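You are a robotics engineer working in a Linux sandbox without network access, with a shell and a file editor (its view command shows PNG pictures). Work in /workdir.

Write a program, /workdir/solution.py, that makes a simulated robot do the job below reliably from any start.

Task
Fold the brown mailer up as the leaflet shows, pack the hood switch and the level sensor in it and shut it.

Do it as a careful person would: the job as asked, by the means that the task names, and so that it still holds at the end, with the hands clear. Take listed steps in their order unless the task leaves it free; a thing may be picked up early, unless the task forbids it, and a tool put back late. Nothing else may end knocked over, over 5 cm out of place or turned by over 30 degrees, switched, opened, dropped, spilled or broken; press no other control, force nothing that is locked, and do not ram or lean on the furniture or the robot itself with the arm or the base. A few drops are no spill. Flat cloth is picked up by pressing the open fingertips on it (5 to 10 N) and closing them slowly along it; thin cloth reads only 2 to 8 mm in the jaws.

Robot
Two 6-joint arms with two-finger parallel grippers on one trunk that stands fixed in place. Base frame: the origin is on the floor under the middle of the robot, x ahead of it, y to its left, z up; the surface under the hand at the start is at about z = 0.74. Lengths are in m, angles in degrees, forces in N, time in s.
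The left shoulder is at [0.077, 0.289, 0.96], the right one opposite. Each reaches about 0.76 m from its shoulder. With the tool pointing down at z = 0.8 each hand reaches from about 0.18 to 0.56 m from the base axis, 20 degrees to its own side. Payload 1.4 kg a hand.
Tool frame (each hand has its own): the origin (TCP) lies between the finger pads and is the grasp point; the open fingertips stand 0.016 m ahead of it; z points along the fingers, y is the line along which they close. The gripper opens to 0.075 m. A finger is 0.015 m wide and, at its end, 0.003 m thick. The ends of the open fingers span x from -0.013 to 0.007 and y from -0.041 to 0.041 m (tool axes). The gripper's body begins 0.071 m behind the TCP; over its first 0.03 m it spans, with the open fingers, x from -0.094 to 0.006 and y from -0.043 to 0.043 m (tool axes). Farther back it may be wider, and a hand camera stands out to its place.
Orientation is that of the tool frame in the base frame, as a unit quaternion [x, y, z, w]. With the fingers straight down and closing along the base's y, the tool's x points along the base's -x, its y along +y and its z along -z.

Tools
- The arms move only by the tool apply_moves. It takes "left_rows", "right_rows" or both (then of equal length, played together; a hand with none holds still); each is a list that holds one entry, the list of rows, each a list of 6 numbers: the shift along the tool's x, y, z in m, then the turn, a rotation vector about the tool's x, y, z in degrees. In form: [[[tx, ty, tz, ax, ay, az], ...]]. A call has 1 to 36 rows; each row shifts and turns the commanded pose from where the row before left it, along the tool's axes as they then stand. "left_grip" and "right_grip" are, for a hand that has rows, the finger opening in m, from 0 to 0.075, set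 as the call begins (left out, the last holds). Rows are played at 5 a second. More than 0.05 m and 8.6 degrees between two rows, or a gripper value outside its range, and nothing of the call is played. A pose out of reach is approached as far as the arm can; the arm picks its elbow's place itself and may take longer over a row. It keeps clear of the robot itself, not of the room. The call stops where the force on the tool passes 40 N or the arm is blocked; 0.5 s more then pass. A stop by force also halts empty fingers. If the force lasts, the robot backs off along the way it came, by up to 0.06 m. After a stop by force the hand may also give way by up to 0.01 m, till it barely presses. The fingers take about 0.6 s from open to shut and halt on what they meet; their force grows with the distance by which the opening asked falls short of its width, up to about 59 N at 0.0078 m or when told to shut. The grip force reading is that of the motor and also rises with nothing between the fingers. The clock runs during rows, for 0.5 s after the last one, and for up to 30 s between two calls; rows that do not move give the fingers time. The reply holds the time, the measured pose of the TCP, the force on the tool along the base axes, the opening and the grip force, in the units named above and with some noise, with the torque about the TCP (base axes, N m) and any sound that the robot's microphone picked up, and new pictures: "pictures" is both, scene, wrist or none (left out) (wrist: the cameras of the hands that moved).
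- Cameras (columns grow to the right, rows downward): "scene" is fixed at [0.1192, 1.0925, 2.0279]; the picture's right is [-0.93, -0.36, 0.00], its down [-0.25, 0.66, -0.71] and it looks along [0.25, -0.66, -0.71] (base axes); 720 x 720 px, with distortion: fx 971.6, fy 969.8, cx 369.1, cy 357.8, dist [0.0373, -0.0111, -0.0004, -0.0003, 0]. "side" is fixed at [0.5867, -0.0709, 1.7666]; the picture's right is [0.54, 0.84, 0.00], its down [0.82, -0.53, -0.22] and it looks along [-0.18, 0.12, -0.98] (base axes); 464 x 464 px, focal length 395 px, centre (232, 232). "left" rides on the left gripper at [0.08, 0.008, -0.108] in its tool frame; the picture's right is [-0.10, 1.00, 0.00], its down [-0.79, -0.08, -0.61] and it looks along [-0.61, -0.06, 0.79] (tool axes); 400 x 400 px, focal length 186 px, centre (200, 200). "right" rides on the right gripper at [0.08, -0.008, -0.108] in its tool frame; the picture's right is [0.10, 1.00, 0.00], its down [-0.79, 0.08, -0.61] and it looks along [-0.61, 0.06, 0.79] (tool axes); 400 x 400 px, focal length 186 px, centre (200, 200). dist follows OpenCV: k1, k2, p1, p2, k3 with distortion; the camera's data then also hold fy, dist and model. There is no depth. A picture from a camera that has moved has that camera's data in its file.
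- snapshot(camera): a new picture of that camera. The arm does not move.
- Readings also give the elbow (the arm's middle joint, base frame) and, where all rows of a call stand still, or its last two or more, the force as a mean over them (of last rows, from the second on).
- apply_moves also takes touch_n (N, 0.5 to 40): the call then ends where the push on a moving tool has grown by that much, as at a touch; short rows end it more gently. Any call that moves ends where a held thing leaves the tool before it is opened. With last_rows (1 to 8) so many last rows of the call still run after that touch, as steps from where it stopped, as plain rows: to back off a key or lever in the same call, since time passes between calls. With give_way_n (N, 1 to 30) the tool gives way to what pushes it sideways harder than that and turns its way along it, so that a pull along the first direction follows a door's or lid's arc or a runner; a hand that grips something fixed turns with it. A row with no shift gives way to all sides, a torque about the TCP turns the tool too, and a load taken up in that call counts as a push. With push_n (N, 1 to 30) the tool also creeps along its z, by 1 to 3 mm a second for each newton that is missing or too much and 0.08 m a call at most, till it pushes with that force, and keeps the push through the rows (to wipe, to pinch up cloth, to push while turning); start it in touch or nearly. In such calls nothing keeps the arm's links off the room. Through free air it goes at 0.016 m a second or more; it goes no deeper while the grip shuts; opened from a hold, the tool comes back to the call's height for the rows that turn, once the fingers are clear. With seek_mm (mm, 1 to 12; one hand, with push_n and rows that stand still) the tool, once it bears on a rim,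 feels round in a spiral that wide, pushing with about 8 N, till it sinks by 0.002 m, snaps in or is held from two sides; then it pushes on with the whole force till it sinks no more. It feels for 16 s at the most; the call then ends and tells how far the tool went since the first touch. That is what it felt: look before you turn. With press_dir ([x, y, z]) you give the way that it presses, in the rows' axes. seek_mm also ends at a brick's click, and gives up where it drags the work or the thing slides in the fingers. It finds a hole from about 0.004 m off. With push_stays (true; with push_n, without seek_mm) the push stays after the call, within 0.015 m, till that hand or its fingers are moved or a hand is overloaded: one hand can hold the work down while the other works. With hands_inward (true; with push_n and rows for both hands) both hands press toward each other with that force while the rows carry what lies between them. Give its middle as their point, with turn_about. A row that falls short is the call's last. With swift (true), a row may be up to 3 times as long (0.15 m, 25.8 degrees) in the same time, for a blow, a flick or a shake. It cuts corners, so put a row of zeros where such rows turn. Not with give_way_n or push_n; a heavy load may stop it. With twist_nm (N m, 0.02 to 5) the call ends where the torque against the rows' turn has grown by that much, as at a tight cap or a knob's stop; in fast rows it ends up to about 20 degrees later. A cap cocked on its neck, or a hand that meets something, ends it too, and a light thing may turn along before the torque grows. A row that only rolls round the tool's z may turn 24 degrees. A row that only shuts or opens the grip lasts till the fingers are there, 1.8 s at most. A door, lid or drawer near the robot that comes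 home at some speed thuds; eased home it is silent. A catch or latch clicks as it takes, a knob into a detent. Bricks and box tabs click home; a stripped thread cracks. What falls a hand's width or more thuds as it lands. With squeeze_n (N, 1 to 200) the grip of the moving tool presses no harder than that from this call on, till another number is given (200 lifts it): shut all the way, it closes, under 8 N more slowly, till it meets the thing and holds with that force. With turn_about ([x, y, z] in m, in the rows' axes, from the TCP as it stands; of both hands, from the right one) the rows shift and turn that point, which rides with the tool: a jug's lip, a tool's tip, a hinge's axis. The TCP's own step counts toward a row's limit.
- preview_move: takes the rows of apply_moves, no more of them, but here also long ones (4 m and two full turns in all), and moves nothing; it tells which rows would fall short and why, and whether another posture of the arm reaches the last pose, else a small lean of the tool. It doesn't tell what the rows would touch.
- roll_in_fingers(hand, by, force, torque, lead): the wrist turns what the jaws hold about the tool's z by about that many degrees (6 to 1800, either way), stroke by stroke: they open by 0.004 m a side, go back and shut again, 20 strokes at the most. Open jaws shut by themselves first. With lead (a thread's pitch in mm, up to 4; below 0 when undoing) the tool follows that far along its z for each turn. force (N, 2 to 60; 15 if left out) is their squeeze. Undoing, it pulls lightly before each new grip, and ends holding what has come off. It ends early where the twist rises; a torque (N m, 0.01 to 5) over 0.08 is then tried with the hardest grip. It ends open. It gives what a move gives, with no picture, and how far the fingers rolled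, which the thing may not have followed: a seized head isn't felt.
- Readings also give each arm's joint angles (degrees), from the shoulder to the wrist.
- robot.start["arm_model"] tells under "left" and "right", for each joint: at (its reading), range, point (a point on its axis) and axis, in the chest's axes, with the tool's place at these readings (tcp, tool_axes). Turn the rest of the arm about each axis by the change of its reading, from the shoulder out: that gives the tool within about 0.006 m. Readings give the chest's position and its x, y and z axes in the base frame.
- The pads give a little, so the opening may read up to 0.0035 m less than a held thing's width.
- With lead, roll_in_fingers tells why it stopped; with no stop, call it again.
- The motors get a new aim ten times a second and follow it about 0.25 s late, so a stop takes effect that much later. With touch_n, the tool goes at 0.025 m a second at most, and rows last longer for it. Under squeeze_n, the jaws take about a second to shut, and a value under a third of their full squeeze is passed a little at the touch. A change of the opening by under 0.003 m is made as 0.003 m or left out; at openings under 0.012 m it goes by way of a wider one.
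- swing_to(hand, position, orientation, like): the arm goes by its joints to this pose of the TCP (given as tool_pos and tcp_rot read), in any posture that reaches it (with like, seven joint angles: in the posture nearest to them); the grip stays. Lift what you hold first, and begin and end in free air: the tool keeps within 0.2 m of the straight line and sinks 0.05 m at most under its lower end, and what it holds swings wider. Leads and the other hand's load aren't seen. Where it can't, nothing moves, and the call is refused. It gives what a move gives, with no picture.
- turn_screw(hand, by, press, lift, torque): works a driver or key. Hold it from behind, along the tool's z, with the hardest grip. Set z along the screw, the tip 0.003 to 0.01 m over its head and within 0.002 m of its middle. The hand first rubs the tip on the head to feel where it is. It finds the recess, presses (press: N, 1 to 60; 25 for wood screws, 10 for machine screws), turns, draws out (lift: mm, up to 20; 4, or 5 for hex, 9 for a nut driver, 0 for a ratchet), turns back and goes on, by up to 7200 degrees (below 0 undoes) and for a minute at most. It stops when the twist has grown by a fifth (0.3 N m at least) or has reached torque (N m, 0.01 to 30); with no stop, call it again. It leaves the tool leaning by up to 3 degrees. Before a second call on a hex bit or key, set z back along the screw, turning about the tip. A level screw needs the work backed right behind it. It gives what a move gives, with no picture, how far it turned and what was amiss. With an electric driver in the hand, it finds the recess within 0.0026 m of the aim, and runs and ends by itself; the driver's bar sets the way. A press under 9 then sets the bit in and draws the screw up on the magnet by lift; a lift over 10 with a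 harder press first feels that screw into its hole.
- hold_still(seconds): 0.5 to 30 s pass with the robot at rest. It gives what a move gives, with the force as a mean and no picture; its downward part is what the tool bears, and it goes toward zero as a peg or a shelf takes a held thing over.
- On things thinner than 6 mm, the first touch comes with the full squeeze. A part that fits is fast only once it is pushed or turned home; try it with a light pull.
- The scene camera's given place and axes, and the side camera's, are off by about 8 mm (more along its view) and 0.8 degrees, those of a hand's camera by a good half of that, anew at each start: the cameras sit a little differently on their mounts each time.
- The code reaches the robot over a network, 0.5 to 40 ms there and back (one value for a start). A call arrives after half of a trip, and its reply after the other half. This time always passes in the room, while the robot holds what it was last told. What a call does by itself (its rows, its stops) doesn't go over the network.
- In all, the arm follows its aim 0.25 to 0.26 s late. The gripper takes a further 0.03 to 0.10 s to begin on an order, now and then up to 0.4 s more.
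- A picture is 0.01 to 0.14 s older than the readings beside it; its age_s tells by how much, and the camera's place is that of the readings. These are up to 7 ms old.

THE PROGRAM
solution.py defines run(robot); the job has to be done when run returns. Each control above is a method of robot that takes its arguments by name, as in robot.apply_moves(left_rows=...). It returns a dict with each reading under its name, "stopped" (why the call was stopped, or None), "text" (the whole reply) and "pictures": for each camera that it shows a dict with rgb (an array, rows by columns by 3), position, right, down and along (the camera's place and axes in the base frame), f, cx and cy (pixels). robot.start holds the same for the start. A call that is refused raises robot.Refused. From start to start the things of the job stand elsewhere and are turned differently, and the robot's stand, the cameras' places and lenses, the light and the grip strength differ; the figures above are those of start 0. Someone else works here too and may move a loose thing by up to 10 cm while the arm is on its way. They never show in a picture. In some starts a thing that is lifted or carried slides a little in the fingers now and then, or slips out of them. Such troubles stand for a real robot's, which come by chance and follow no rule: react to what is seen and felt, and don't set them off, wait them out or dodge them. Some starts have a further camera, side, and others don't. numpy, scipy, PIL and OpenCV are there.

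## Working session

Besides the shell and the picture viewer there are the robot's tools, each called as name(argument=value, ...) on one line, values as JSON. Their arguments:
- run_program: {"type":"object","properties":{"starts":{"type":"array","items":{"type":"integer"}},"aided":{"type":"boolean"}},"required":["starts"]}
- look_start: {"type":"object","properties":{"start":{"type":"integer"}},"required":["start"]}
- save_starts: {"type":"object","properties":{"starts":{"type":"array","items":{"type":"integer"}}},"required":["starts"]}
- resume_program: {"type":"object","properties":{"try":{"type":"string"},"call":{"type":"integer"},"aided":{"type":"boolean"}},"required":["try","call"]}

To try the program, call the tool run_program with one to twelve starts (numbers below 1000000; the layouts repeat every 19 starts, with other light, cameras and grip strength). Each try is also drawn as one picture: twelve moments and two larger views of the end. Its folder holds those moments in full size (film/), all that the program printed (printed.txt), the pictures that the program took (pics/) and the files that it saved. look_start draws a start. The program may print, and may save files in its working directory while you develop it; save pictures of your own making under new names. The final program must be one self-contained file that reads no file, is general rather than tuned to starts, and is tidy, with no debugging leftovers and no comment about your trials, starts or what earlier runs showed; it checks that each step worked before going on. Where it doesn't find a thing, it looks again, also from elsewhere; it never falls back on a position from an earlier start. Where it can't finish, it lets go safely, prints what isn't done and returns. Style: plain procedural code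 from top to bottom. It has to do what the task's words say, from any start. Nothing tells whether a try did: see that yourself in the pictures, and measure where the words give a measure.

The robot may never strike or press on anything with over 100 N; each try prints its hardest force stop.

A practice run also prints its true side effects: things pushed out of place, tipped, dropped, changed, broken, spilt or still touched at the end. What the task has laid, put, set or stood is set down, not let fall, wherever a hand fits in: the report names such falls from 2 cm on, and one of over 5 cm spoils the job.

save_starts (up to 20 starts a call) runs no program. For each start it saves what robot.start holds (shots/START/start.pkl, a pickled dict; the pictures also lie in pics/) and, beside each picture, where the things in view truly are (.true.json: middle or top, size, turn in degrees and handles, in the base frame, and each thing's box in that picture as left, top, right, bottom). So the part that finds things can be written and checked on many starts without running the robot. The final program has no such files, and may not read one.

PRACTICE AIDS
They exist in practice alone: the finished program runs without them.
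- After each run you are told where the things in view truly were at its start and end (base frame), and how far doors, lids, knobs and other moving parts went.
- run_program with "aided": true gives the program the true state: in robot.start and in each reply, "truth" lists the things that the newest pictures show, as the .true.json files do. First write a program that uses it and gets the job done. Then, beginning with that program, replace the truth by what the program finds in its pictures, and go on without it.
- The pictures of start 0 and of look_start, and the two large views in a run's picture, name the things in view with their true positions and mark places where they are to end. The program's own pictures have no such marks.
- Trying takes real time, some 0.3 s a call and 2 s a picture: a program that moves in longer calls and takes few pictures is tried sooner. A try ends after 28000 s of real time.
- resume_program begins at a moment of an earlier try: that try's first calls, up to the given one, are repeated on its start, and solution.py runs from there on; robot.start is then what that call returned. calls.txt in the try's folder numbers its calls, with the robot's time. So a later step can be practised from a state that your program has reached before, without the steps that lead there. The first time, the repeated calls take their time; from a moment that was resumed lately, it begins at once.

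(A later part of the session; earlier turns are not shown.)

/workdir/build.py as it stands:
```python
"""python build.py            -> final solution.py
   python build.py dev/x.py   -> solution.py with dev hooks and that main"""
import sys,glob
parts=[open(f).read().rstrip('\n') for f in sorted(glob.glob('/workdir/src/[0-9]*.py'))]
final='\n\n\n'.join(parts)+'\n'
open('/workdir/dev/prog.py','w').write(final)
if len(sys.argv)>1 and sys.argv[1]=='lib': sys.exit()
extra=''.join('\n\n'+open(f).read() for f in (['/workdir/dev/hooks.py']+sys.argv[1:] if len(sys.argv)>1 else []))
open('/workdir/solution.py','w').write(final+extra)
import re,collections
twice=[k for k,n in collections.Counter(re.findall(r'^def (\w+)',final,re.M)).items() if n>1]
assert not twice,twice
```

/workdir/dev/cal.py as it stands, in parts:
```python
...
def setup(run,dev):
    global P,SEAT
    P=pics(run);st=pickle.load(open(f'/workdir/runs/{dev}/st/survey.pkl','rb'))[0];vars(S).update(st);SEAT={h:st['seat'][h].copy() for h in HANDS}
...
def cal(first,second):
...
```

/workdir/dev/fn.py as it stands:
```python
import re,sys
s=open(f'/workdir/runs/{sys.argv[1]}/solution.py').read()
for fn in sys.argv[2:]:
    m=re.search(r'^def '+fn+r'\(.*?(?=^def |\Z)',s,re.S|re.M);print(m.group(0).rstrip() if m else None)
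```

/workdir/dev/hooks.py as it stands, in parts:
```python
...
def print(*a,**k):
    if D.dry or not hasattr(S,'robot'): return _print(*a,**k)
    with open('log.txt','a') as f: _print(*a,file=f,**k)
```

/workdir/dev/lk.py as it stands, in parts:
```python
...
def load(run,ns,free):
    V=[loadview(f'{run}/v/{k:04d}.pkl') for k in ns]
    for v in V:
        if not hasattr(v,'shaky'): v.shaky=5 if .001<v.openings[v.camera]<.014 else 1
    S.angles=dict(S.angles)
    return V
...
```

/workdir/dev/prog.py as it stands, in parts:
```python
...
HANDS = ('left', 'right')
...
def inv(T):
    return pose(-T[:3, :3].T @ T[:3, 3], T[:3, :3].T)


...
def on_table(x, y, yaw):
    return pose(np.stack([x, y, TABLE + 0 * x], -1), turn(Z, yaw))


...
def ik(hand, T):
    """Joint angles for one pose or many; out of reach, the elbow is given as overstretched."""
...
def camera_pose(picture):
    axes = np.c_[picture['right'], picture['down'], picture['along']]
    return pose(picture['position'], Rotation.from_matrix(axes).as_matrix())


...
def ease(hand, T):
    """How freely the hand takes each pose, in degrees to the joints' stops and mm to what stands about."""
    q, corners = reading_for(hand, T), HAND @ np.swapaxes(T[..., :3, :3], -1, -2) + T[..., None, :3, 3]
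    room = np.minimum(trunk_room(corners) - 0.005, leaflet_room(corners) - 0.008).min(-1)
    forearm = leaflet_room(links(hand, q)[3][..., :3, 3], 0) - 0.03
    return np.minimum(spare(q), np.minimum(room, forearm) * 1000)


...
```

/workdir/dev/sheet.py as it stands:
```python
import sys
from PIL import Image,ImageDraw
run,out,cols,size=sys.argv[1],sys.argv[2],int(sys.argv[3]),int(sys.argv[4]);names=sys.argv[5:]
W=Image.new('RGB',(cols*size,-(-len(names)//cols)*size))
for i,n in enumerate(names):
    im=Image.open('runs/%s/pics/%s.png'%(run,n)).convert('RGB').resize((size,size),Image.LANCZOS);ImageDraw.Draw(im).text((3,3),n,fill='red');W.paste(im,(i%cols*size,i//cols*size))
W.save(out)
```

```bash
cd /workdir && sed -n 1,75p src/45_room.py; python dev/fn.py 123_start136 hand_blocks search ring; grep -n "^HAND " src/*.py; cat dev/dry.py; python - <<'E'
import pickle,numpy as np
np.set_printoptions(precision=2,suppress=True,linewidth=200)
for k in range(19,38):
    d=pickle.load(open('/tmp/S%d.pkl'%k,'rb'));print(k%19,d['table'][0][0][:2],d['table'][1])
E
```

```text
# ---------------------------------------------------------------- the table, the leaflet and the two parts

# Points on the leaflet's page in mm, leftward and upward: on its brown drawings, and on the paper round them.
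DRAWN = [(-90, 22), (-140, 22), (-190, 22), (-90, 73), (-140, 73), (-190, 73), (38, 56), (15, 77), (-25, 27),
         (-45, 48), (165, 68), (135, 65), (105, 55), (160, 220), (130, 222), (100, 225)]
PAPER = ([(v, h) for v in (-180, -100, 0, 135) for h in (2, 98)]
         + [(v, h) for v in (-214, -67, 68, 205) for h in (25, 70)])
SLANT = 30


def like_table(view):
    return (view.hue > S.brown[view.camera] - 0.43) | (view.light > np.log(225))


def find_table(views):
    """The table's outline as rows of an inward normal and an offset."""
    grid = table_grid(np.arange(0.05, 0.9, 0.005), np.arange(-0.75, 0.75, 0.005))
    votes = sum(sample(np.float32(like_table(view) - 0.5) * view.clear, pixels(view, grid)) for view in views)
    top = cv2.morphologyEx(np.uint8(votes > 0), cv2.MORPH_OPEN, np.ones((15, 15)))
    contours = cv2.findContours(top, cv2.RETR_EXTERNAL, cv2.CHAIN_APPROX_SIMPLE)[0]
    if not contours:
        raise Trouble('the table was not found')
    columns, rows = cv2.approxPolyDP(cv2.convexHull(max(contours, key=cv2.contourArea)), 1.5, True)[:, 0].T
    corners = grid[rows, columns]
    inward = np.cross(Z, unit(np.roll(corners, -1, 0) - corners))
    inward *= np.sign(((corners.mean(0) - corners) * inward).sum(1))[:, None]
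    return inward, (inward * corners).sum(1)


def table_room(points):
    return (points @ S.table[0].T - S.table[1]).min(-1)


def find_leaflet(views):
    left, up = np.transpose(DRAWN + PAPER) / 1000
    points = np.c_[up * cs(SLANT)[1], left, up * cs(SLANT)[0]]
    signs = np.repeat([1, -1], [len(DRAWN), len(PAPER)]) / len(points)
    best, score = search(lambda tries: sum(sample(view.card, pixels(view, placed(tries, points))) @ signs
                                           for view in views), (0.68, 0, 0), (0.27, 0.5, 45), 12000)
    return on_table(*best), score


def leaflet_room(points, slant=SLANT):
    """How far points keep from the leaflet's stand, its face taken to slant so much."""
    u, v, z = np.moveaxis(tf(inv(S.leaflet), points), -1, 0)
    return np.max([z * cs(slant)[1] - u * cs(slant)[0], abs(v) - 0.21, z - 0.265, u - 0.2], 0)


def ring(length, width):
    """Points round a rectangle on top of a part."""
    steps, ends = np.linspace(-0.5, 0.5, 7), (-0.5, 0.5)
    return np.vstack([block(steps, ends, (1,)), block(ends, steps[1::2], (1,))]) * [length, width, 0.016]


def spot_part(name, view):
    """How plainly and where the switch's black-framed label or the sensor's blue bar shows."""
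    switch, dark = name == 'hood switch', np.float32(view.light < np.median(view.light) - 0.6)
    layer = view.light if switch else 2.5 * np.minimum(view.hue + 9 * dark, S.brown[view.camera] - 0.4)

    def contrast(tries):
        def level(length, width, caution=0, image=layer):
            values = sample(image, pixels(view, placed(tries, ring(length, width))))
            return values.mean(1) + caution * values.std(1)

        if switch:
            return np.minimum(level(0.029, 0.013, -1), level(0.08, 0.065) + 0.1) - level(0.044, 0.027, 0.6)
        framed = level(0.021, 0.006, 0, view.light) - level(0.034, 0.018, -1, view.light)
        return level(0.034, 0.018) - level(0.021, 0.006) - np.maximum(framed - 0.1, 0)

    grid = table_grid(np.arange(0.12, 0.8, 0.003), np.arange(-0.7, 0.7, 0.003), 0.016)
    places = pixels(view, grid)
    usable = (sample(view.clear, places) > 0.9) & (table_room(grid) > 0.008) & (leaflet_room(grid) > 0)
    seen = sample(layer, places)
    mark = np.float32(np.clip(np.median(np.r_[seen[usable], 0]) - seen - (0.5 if switch else 0.1), 0, 1) * usable)
    mark = cv2.GaussianBlur(mark, (0, 0), 5 if switch else 2) - cv2.GaussianBlur(mark, (0, 0), 12)
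def hand_blocks(width):
    """Corners of the convex parts of a hand, in the tool's axes: fingers, body, wrist, camera and its stalk."""
    fingers = [np.vstack([block((back, 0.007), (s * width / 2, s * (width / 2 + thick)), (z,))
                          for z, back, thick in part])
               for s in (-1, 1) for part in (((0.016, -0.003, 0.003), (-0.026, -0.042, 0.012)),
                                             ((-0.026, -0.042, 0.012), (-0.05, -0.09, 0.028), (-0.071, -0.09, 0.028)))]
    return fingers + [block((-0.094, 0.006), (-0.048, 0.048), (-0.06, -0.09)),
                      block((-0.08, -0.008), (-0.036, 0.036), (-0.09, -0.205)),
                      block((0.065, 0.1), (-0.022, 0.022), (-0.095, -0.128)),
                      block((-0.01, 0.07), (-0.012, 0.012), (-0.11, -0.135))]


HAND = np.vstack(hand_blocks(0.03))


# ---------------------------------------------------------------- pictures
def search(score, middle, spread, count=3000):
    """The best of ever closer random tries, and its score."""
    dice = np.random.default_rng(0)
    middle, spread = np.array(middle), np.array(spread)
    tries = dice.uniform(-1, 1, (count, len(middle)))
    for width in (0.12, 0.07, 0.04, 0.02, 0.01):
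        best = tries[np.argsort(-score(middle + spread * tries))[:10]]
        tries = np.vstack([best, *np.clip(best + width * dice.normal(size=(count // 100,) + best.shape), -1, 1)])
    scores = score(middle + spread * tries)
    return middle + spread * tries[scores.argmax()], scores.max()
def ring(length, width):
    """Points round a rectangle on top of a part."""
    steps, ends = np.linspace(-0.5, 0.5, 7), (-0.5, 0.5)
    return np.vstack([block(steps, ends, (1,)), block(ends, steps[1::2], (1,))]) * [length, width, 0.016]
src/20_model.py:64:HAND = np.vstack(hand_blocks(0.03))
"""A fake robot: goes where it is told."""
import sys;sys.path[:0]=['/workdir','/workdir/my']
import numpy as np,cam
from scipy.spatial.transform import Rotation
class Fake:
    class Refused(Exception): pass
    def __init__(s,P,n):
        s.P=P;s.start=dict(cam.start(n));s.start['truth']=list(cam.truth(n).values());s.T={h:P.read_pose(s.start,h) for h in P.HANDS};s.w={h:.075 for h in P.HANDS};s.t=0;s.log=[];s.q={h:P.ik(h,s.T[h]) for h in P.HANDS}
    def reply(s):
        r=dict(s.start,stopped=None,text='',time_s=s.t,heard='click');r['text']='';r.pop('truth')
        for h in s.T:
            T=s.P.fk(h,s.q[h]);r[h+'_tool_pos']=T[:3,3];r[h+'_tcp_rot']=Rotation.from_matrix(T[:3,:3]).as_quat();r[h+'_gripper_width']=s.w[h]
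        return r
    def apply_moves(s,**k):
        P=s.P;n=max(len(k[h+'_rows'][0]) for h in s.T if h+'_rows' in k);assert n<=36;import inspect;f=sys._getframe(1)
        while f.f_code.co_name in('call','play','move','go','travel','grip','let_go','<lambda>'): f=f.f_back
        who=f.f_code.co_name
        for i in range(n):
            for h in s.T:
                if h+'_rows' not in k: continue
                r=np.array(k[h+'_rows'][0][i]);assert np.linalg.norm(r[:3])<=.05 and np.linalg.norm(r[3:])<=8.6
                s.T[h]=s.T[h]@P.pose(r[:3],P.from_vector(np.radians(r[3:])));s.w[h]=k.get(h+'_grip',s.w[h]);assert 0<=s.w[h]<=.075
                w,m=P.friction(s.q[h]);a=P.ik(h,s.T[h])-m-P.jacobian(h,s.q[h]).T@P.S.load[h]/P.STIFFNESS;s.q[h]=np.clip(s.q[h],a-w,a+w)
            s.log.append((dict(s.T),dict(s.w),P.D.stage+':'+who))
        s.t+=n/5+.5;return s.reply()
    def hold_still(s,seconds): s.t+=seconds;return s.reply()
    def snapshot(s,camera): return s.reply()
    def swing_to(s,**k): return s.reply()
if __name__=='__main__':
    import solution as P
    from design import hands_clear,shelf
    P.D.dry=True;P.pinch=lambda h,w,rows=2:P.grip(h,0,rows);P.holds=lambda *a:True;P.opening=lambda h:.008 if sys._getframe(1).f_code.co_name=="hold_side" else P.S.reply[h+"_gripper_width"];P.rake=lambda h,p:[S.__setitem__((slice(0,3),3),p+P.unit(P.homeward(h,p))*.08) for S in P.S.part.values() if (S[:3,3]==p).all()];P.calibrate=P.seat_camera=lambda *a:1;P.develop=lambda v:v
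    P.spot_part=lambda name,v:(1,P.S.part[name]);P.pixels=lambda v,p:p;P.sample=lambda im,p:im(p);_s=P.snap;P.snap=lambda c:P.SimpleNamespace(camera=c,hue=lambda p:1.*(abs(p[...,1]-.03)>.02+.05*bool(len(P.S.packed))),light=lambda p:p[...,0],clear=lambda p:p[...,0]*0+1)
    _he=P.hold_edge
    def he(h):
        try: _he(h)
        except P.Trouble: pass
    P.hold_edge=he
    for n in map(int,sys.argv[1:]):
        print('start',n);P.D.start=n;f=Fake(P,n);P.run(f);R={}
        for T,w,st in f.log[::2]:
            W=[-.044,0,-.2];a,b=T['left'],T['right']
            R.setdefault(st,[]).append([min(P.spare(P.ik(h,T[h])) for h in T),min(shelf(T[h],w[h]) for h in T)*1000,min(hands_clear(a,w['left'],b,w['right']),hands_clear(b,w['right'],a,w['left'])),np.linalg.norm(P.tf(a,W)-P.tf(b,W))*1000,min(P.leaflet_room(P.tf(T[h],np.vstack(P.hand_blocks(w[h])))).min() for h in T)*1000])
        print('%.0fs'%f.t,*['%s%s'%(k,np.min(v,0).astype(int).tolist()) for k,v in R.items() if (np.min(v,0)<[3,6,35,185,5]).any()])
0 [ 0.11 -0.99] [-0.63 -0.89 -0.71  0.29  0.29]
1 [0.86 0.51] [-0.17  0.1   0.16  0.23  0.23 -0.53 -0.59 -0.68 -0.89 -0.75]
2 [0.83 0.55] [-0.18  0.23  0.3  -0.53 -0.66 -0.74 -0.9  -0.89 -0.75 -0.58]
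3 [ 1.   -0.01] [ 0.27 -0.71 -0.77 -0.89 -0.63]
4 [ 0.2  -0.98] [-0.62 -0.69 -0.89 -0.69  0.22  0.16 -0.19]
5 [0.74 0.67] [-0.29 -0.03  0.15  0.17 -0.67 -0.74 -0.8  -0.89 -1.1  -0.75 -0.61]
6 [-0. -1.] [-0.74 -0.89 -0.67 -0.57  0.3   0.23 -0.15]
7 [ 1.   -0.01] [ 0.3  -0.73 -0.89 -0.62]
8 [0.98 0.17] [ 0.12  0.16  0.05 -0.15 -0.74 -1.01 -0.89 -0.67 -0.63]
9 [0.86 0.51] [-0.15  0.2   0.3  -0.55 -0.64 -0.89 -0.75]
10 [-0. -1.] [-0.74 -0.92 -0.89 -0.73 -0.7   0.05  0.24  0.2   0.12]
11 [ 1. -0.] [ 0.18  0.27  0.27 -0.06 -0.61 -0.74 -0.89 -0.74 -0.51]
12 [ 0.03 -1.  ] [-0.72 -1.14 -0.89 -0.94 -0.94 -0.63 -0.57 -0.07  0.17  0.1 ]
13 [-0.01 -1.  ] [-0.75 -0.89 -0.64  0.13  0.19  0.19 -0.26]
14 [-0.02 -1.  ] [-0.75 -0.89 -0.67 -0.58 -0.09  0.26  0.11]
15 [ 1.   -0.03] [ 0.15  0.15 -0.47 -0.74 -0.89 -0.89 -0.91 -0.75 -0.51]
16 [-0. -1.] [-0.69 -0.73 -0.76 -0.81 -0.9  -0.89 -0.97 -0.83 -0.72 -0.66 -0.51  0.15  0.13]
17 [0.84 0.54] [ 0.    0.14  0.15 -0.35 -0.74 -0.89 -0.89 -0.58 -0.4 ]
18 [1.   0.07] [ 0.14  0.17 -0.25 -0.41 -0.68 -0.89 -1.07 -0.76]
```

```bash
cd /workdir && grep -n swing runs/123_start133/calls.txt runs/123_start139/calls.txt; cat > /tmp/t.py <<'E'
exec(open('/workdir/dev/off.py').read())
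vars(S).update(pickle.load(open('/workdir/runs/124_start142/st/packh.pkl','rb'))[0])
for yaw in(-25,0,25):
  print('yaw',yaw,' (lidL lidR sideL sideR)')
  for x in(.32,.38,.44,.5):
    print(x,*['%18s'%' '.join('%d'%np.clip(min(ease(h,on_table(x,y,yaw)@G) for h,G in f(h)),-99,99) for f in(holding,holding_side) for h in HANDS) for y in(-.25,-.19,-.12,-.06,0.,.06)],sep='|')
E
python /tmp/t.py
```

```text
runs/123_start133/calls.txt:332:332 555.8 s swing_to
runs/123_start133/calls.txt:456:456 733.9 s swing_to
runs/123_start133/calls.txt:460:460 738.6 s swing_to
runs/123_start139/calls.txt:224:224 400.7 s swing_to
runs/123_start139/calls.txt:228:228 404.5 s swing_to
yaw -25  (lidL lidR sideL sideR)
0.32|      2 -6 -17 -57|      12 7 -17 -57|     17 20 -17 -57|     20 15 -17 -57|      9 16 -17 -57|     -2 19 -17 -57
0.38|      -18 3 26 -17|     -12 18 34 -17|      -7 29 39 -17|       0 29 39 -17|      -5 30 29 -17|     -12 32 22 -17
0.44|      -46 12 20 17|      -41 25 29 23|      -39 29 36 28|      -41 35 41 28|      -45 43 41 28|      -52 43 35 28
0.5|      -81 19 12 30|      -76 25 22 35|      -75 30 30 44|      -76 35 35 40|      -80 38 39 34|      -85 36 42 26
yaw 0  (lidL lidR sideL sideR)
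0.32|    31 -22 -46 -46|    36 -12 -46 -46|      38 2 -46 -46|     32 19 -46 -46|     27 27 -46 -46|     24 32 -46 -46
0.38|      23 -18 -6 -6|       29 -7 -6 -6|        33 6 -6 -6|       30 20 -6 -6|       26 26 -6 -6|       24 30 -6 -6
0.44|      13 -18 13 20|       20 -4 24 20|        24 8 34 24|       25 21 40 32|       25 25 42 42|       23 25 32 41
0.5|       -9 -50 4 34|       6 -30 19 33|       11 -1 29 37|        13 9 35 44|       12 12 41 41|        9 13 44 35
yaw 25  (lidL lidR sideL sideR)
0.32|    40 -37 -57 -17|    36 -29 -57 -17|    25 -18 -57 -17|     19 -7 -57 -17|      17 3 -57 -17|     15 15 -57 -17
0.38|     35 -54 -32 24|     41 -40 -17 19|     37 -21 -17 18|     32 -12 -17 22|      30 -5 -17 29|       30 0 -17 39
0.44|     29 -85 -33 36|       35 -72 0 32|      40 -60 20 32|      43 -51 28 35|      43 -45 28 41|      36 -41 28 41
0.5|     21 -99 -36 42|     28 -99 -10 43|      33 -93 16 43|      36 -85 26 42|      38 -79 34 39|      35 -76 40 35
```

```bash
cd /workdir && sed -n '312,345p' runs/123_start133/calls.txt | sed 's/apply_moves/m/;s/ s / /' | tr '\n' ';'; cat > /tmp/t.py <<'E'
__name__='x'
exec(open('/workdir/dev/cal.py').read())
setup('123_start133','124_start142')
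snaps=[int(l.split()[0]) for l in open('/workdir/runs/123_start133/calls.txt') if 'snapshot' in l]
for k,(n,c,p) in zip(snaps,[p for p in P if p[0]>0]):
    if 310<k<362 or 8<k<45:
        T=camera_pose(p)@inv(SEAT[c]);print(k,n,c,T[:3,3],np.degrees(ik(c,T)).round())
E
python /tmp/t.py
```

```text
312 529.0 snapshot;313 530.4 m;314 530.5 snapshot;315 532.1 m;316 536.6 m;317 538.6 m;318 538.6 snapshot;319 540.2 m;320 540.2 snapshot;321 542.0 m;322 545.2 m;323 546.0 m;324 547.1 m;325 548.2 m;326 549.0 m;327 550.1 m;328 550.8 m;329 553.2 m;330 553.9 m;331 555.0 m;332 555.8 swing_to;333 559.3 m;334 559.4 snapshot;335 559.4 snapshot;336 562.8 m;337 567.4 m;338 567.4 snapshot;339 570.4 m;340 572.0 m;341 575.1 m;342 578.6 m;343 578.7 snapshot;344 578.7 snapshot;345 583.9 m;9 10 right [ 0.312 -0.359  0.997] [-13.  -9. 109.  63.  92.   7.]
12 14 left [0.446 0.302 0.884] [-1. 26. 93. 49. 89. -3.]
14 16 left [0.445 0.308 0.888] [-1. 25. 94. 49. 89. -4.]
22 26 left [0.377 0.462 0.894] [-27.  23.  96.  53.  90.  -3.]
25 30 right [ 0.496 -0.326  0.882] [-3. 27. 94. 36. 91.  2.]
27 32 right [ 0.496 -0.326  0.883] [-3. 27. 94. 35. 91.  2.]
35 42 right [ 0.416 -0.463  0.89 ] [-25.  23.  97.  44.  91.   2.]
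37 45 right [ 0.291 -0.55   0.897] [-46.  21.  98.  55.  91.  -9.]
39 47 right [ 0.451 -0.396  0.887] [-14.  25.  94.  44.  94.  12.]
41 49 right [ 0.473 -0.49   0.889] [-25.  37.  76.  51.  91.   1.]
43 52 left [0.416 0.143 0.912] [ 15.  19. 100.  48.  56. -62.]
44 53 right [ 0.424 -0.201  0.914] [  6.  20.  98.  54.  56. -72.]
312 354 left [0.374 0.463 0.891] [-27.  23.  96.  54.  90.  -3.]
314 356 left [0.366 0.445 0.893] [-26.  23.  96.  57.  90.   8.]
318 360 left [0.324 0.499 0.892] [-37.  22.  98.  57.  89.  -3.]
320 362 left [0.318 0.418 0.894] [-27.  17. 105.  60.  89.   9.]
334 377 left [0.398 0.111 0.915] [ 20.  17. 102.  45.  57. -56.]
335 378 right [ 0.397 -0.234  0.914] [  1.  14. 105.  56.  56. -76.]
338 381 left [0.265 0.47  0.898] [-39.  14. 108.  61.  90.  -2.]
343 386 left [0.25  0.451 0.756] [-24.  24. 138.  26. 126.  93.]
344 387 right [ 0.396 -0.236  0.913] [  1.  14. 105.  56.  56. -76.]
347 391 left [ 0.409 -0.027  0.837] [ 48.  38.  88.  31. 115.  41.]
348 392 right [ 0.396 -0.236  0.913] [  1.  14. 105.  56.  56. -76.]
354 398 right [ 0.383 -0.025  0.878] [ 46.  33.  86.  49.  95. -35.]
356 400 right [ 0.418 -0.462  0.892] [-24.  23.  96.  44.  91.   3.]
358 402 right [ 0.293 -0.547  0.897] [-45.  21.  98.  55.  91.  -8.]
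360 404 right [ 0.45  -0.393  0.891] [-13.  25.  94.  45.  94.  13.]
```

```bash
cd /workdir && python dev/sheet.py 123_start133 /tmp/a133.png 4 320 026_left 354_left 356_left 360_left 362_left 381_left 400_right 402_right
```

```text
(no output)
```

View /tmp/a133.png

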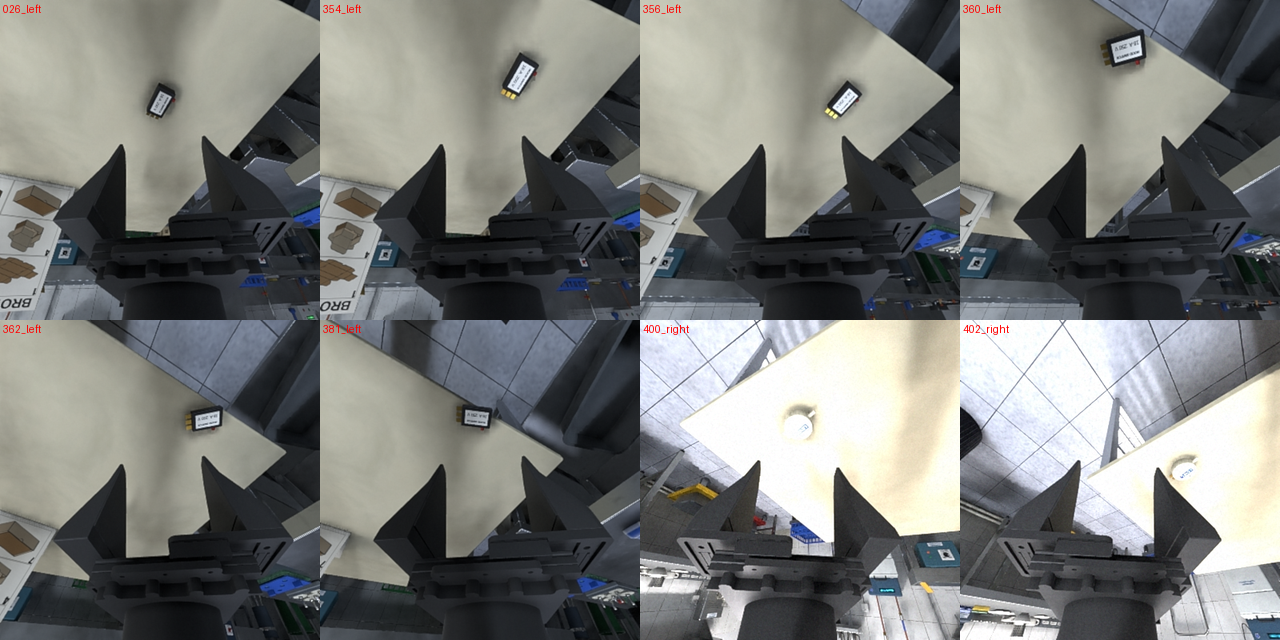

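```bash
cd /workdir && cat > /tmp/t.py <<'E'
exec(open('/workdir/dev/off.py').read())
for run in('122_start116','122_start120','121_start92','122_start87'):
    st=sorted((pickle.load(open(f,'rb'))[1],f.split('/')[-1][:-4]) for f in glob.glob(f'/workdir/runs/{run}/st/*.pkl'));last={};print(run,end=': ')
    for f in sorted(glob.glob(f'/workdir/runs/{run}/v/*.pkl')):
        d=pickle.load(open(f,'rb'))
        for h in HANDS:
            t=d['truth'].get(h+' wall top')
            if t and t['now']>70 and abs(t['now']-last.get(h,0))>.8: last[h]=t['now'];print('%s#%d %s%.0f'%([n for k,n in st if k<d['n']][-1],d['n'],h[0],t['now']),end=' ')
    print()
E
python /tmp/t.py
```

```text
122_start116: sider#244 r82 sidel#287 l83 wingr#426 l85 lidr#467 l94 lidr#513 l93 
122_start120: sidel#227 l80 sider#270 r87 wingl#410 r89 lidl#451 r94 
121_start92: sidel#207 l90 sidel#209 l91 sidel#214 l77 sidel#229 l82 sider#256 r99 sider#263 r74 sider#279 r89 wingl#415 r91 lidl#454 r94 
122_start87: sider#234 r90 sidel#278 l85 wingr#478 l87 wingr#504 l86 lidr#538 l94 
```

```bash
cd /workdir && grep -l "click" runs/*/log.txt | tail -40 | while read f; do grep -B2 -A3 -h "^  .*click" $f | sed 's/\[[^]]*\]//g' | awk '{printf "%s |", $0}' | sed 's/  */ /g' | cut -c1-420 | grep . && echo "   ^ $f"; done | tail -24
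```

```text
 #192 r L44 w28.3/1 F -2 2 6 ro=90 ri=58 | #195 r L44 w18.9/0 F -2 0 4 B=91 rbe=89 rt=79 ri=100 | #197 r L44 w8.8/29 F 7 5 0 click rfe=89 | #199 r L52 w14.0/0 F 7 3 -6 | #201 r L52 w9.5/8 F 5 4 0 rt=81 | #203 r L52 w9.5/9 F -7 -4 19 rt=90 ri=90 |-- | #260 l L52 w13.6/1 F -2 1 -7 lt=72 li=102 | #262 l L52 w12.9/0 F -1 0 -6 lt=70 li=107 | #265 l L51 w9.8/1 F -1 1 23 click lt=91 li=90 | #267 l L53 w9.8/1 F -1 1 4 | #269
   ^ runs/092_start32/log.txt
 #529 l L51 w10.3/5 F 2 -3 0 lt=56 | #531 l L51 w9.6/1 F -10 2 17 lbe=90 lt=67 li=113 | #533 l L51 w9.7/1 F -12 2 22 click lt=81 li=100 | #535 l L51 w9.7/3 F -7 2 10 | #537 l L51 w13.9/1 F -1 -1 -7 | #539 l L51 w26.0/0 F 0 0 -1 |
   ^ runs/102_start43/log.txt
 #218 l L43 w8.5/41 F 4 -7 -1 lbe=89 lt=74 li=106 | #220 l L52 w13.7/0 F 6 -4 -5 lt=80 li=99 | #222 l L52 w9.6/2 F 7 -5 0 click | #224 l L52 w9.6/2 F 0 0 13 lt=86 li=94 | #226 l L51 w9.6/2 F -1 -1 6 | #228 l L51 w9.5/1 F -1 -3 10 |
   ^ runs/103_start43/log.txt
```

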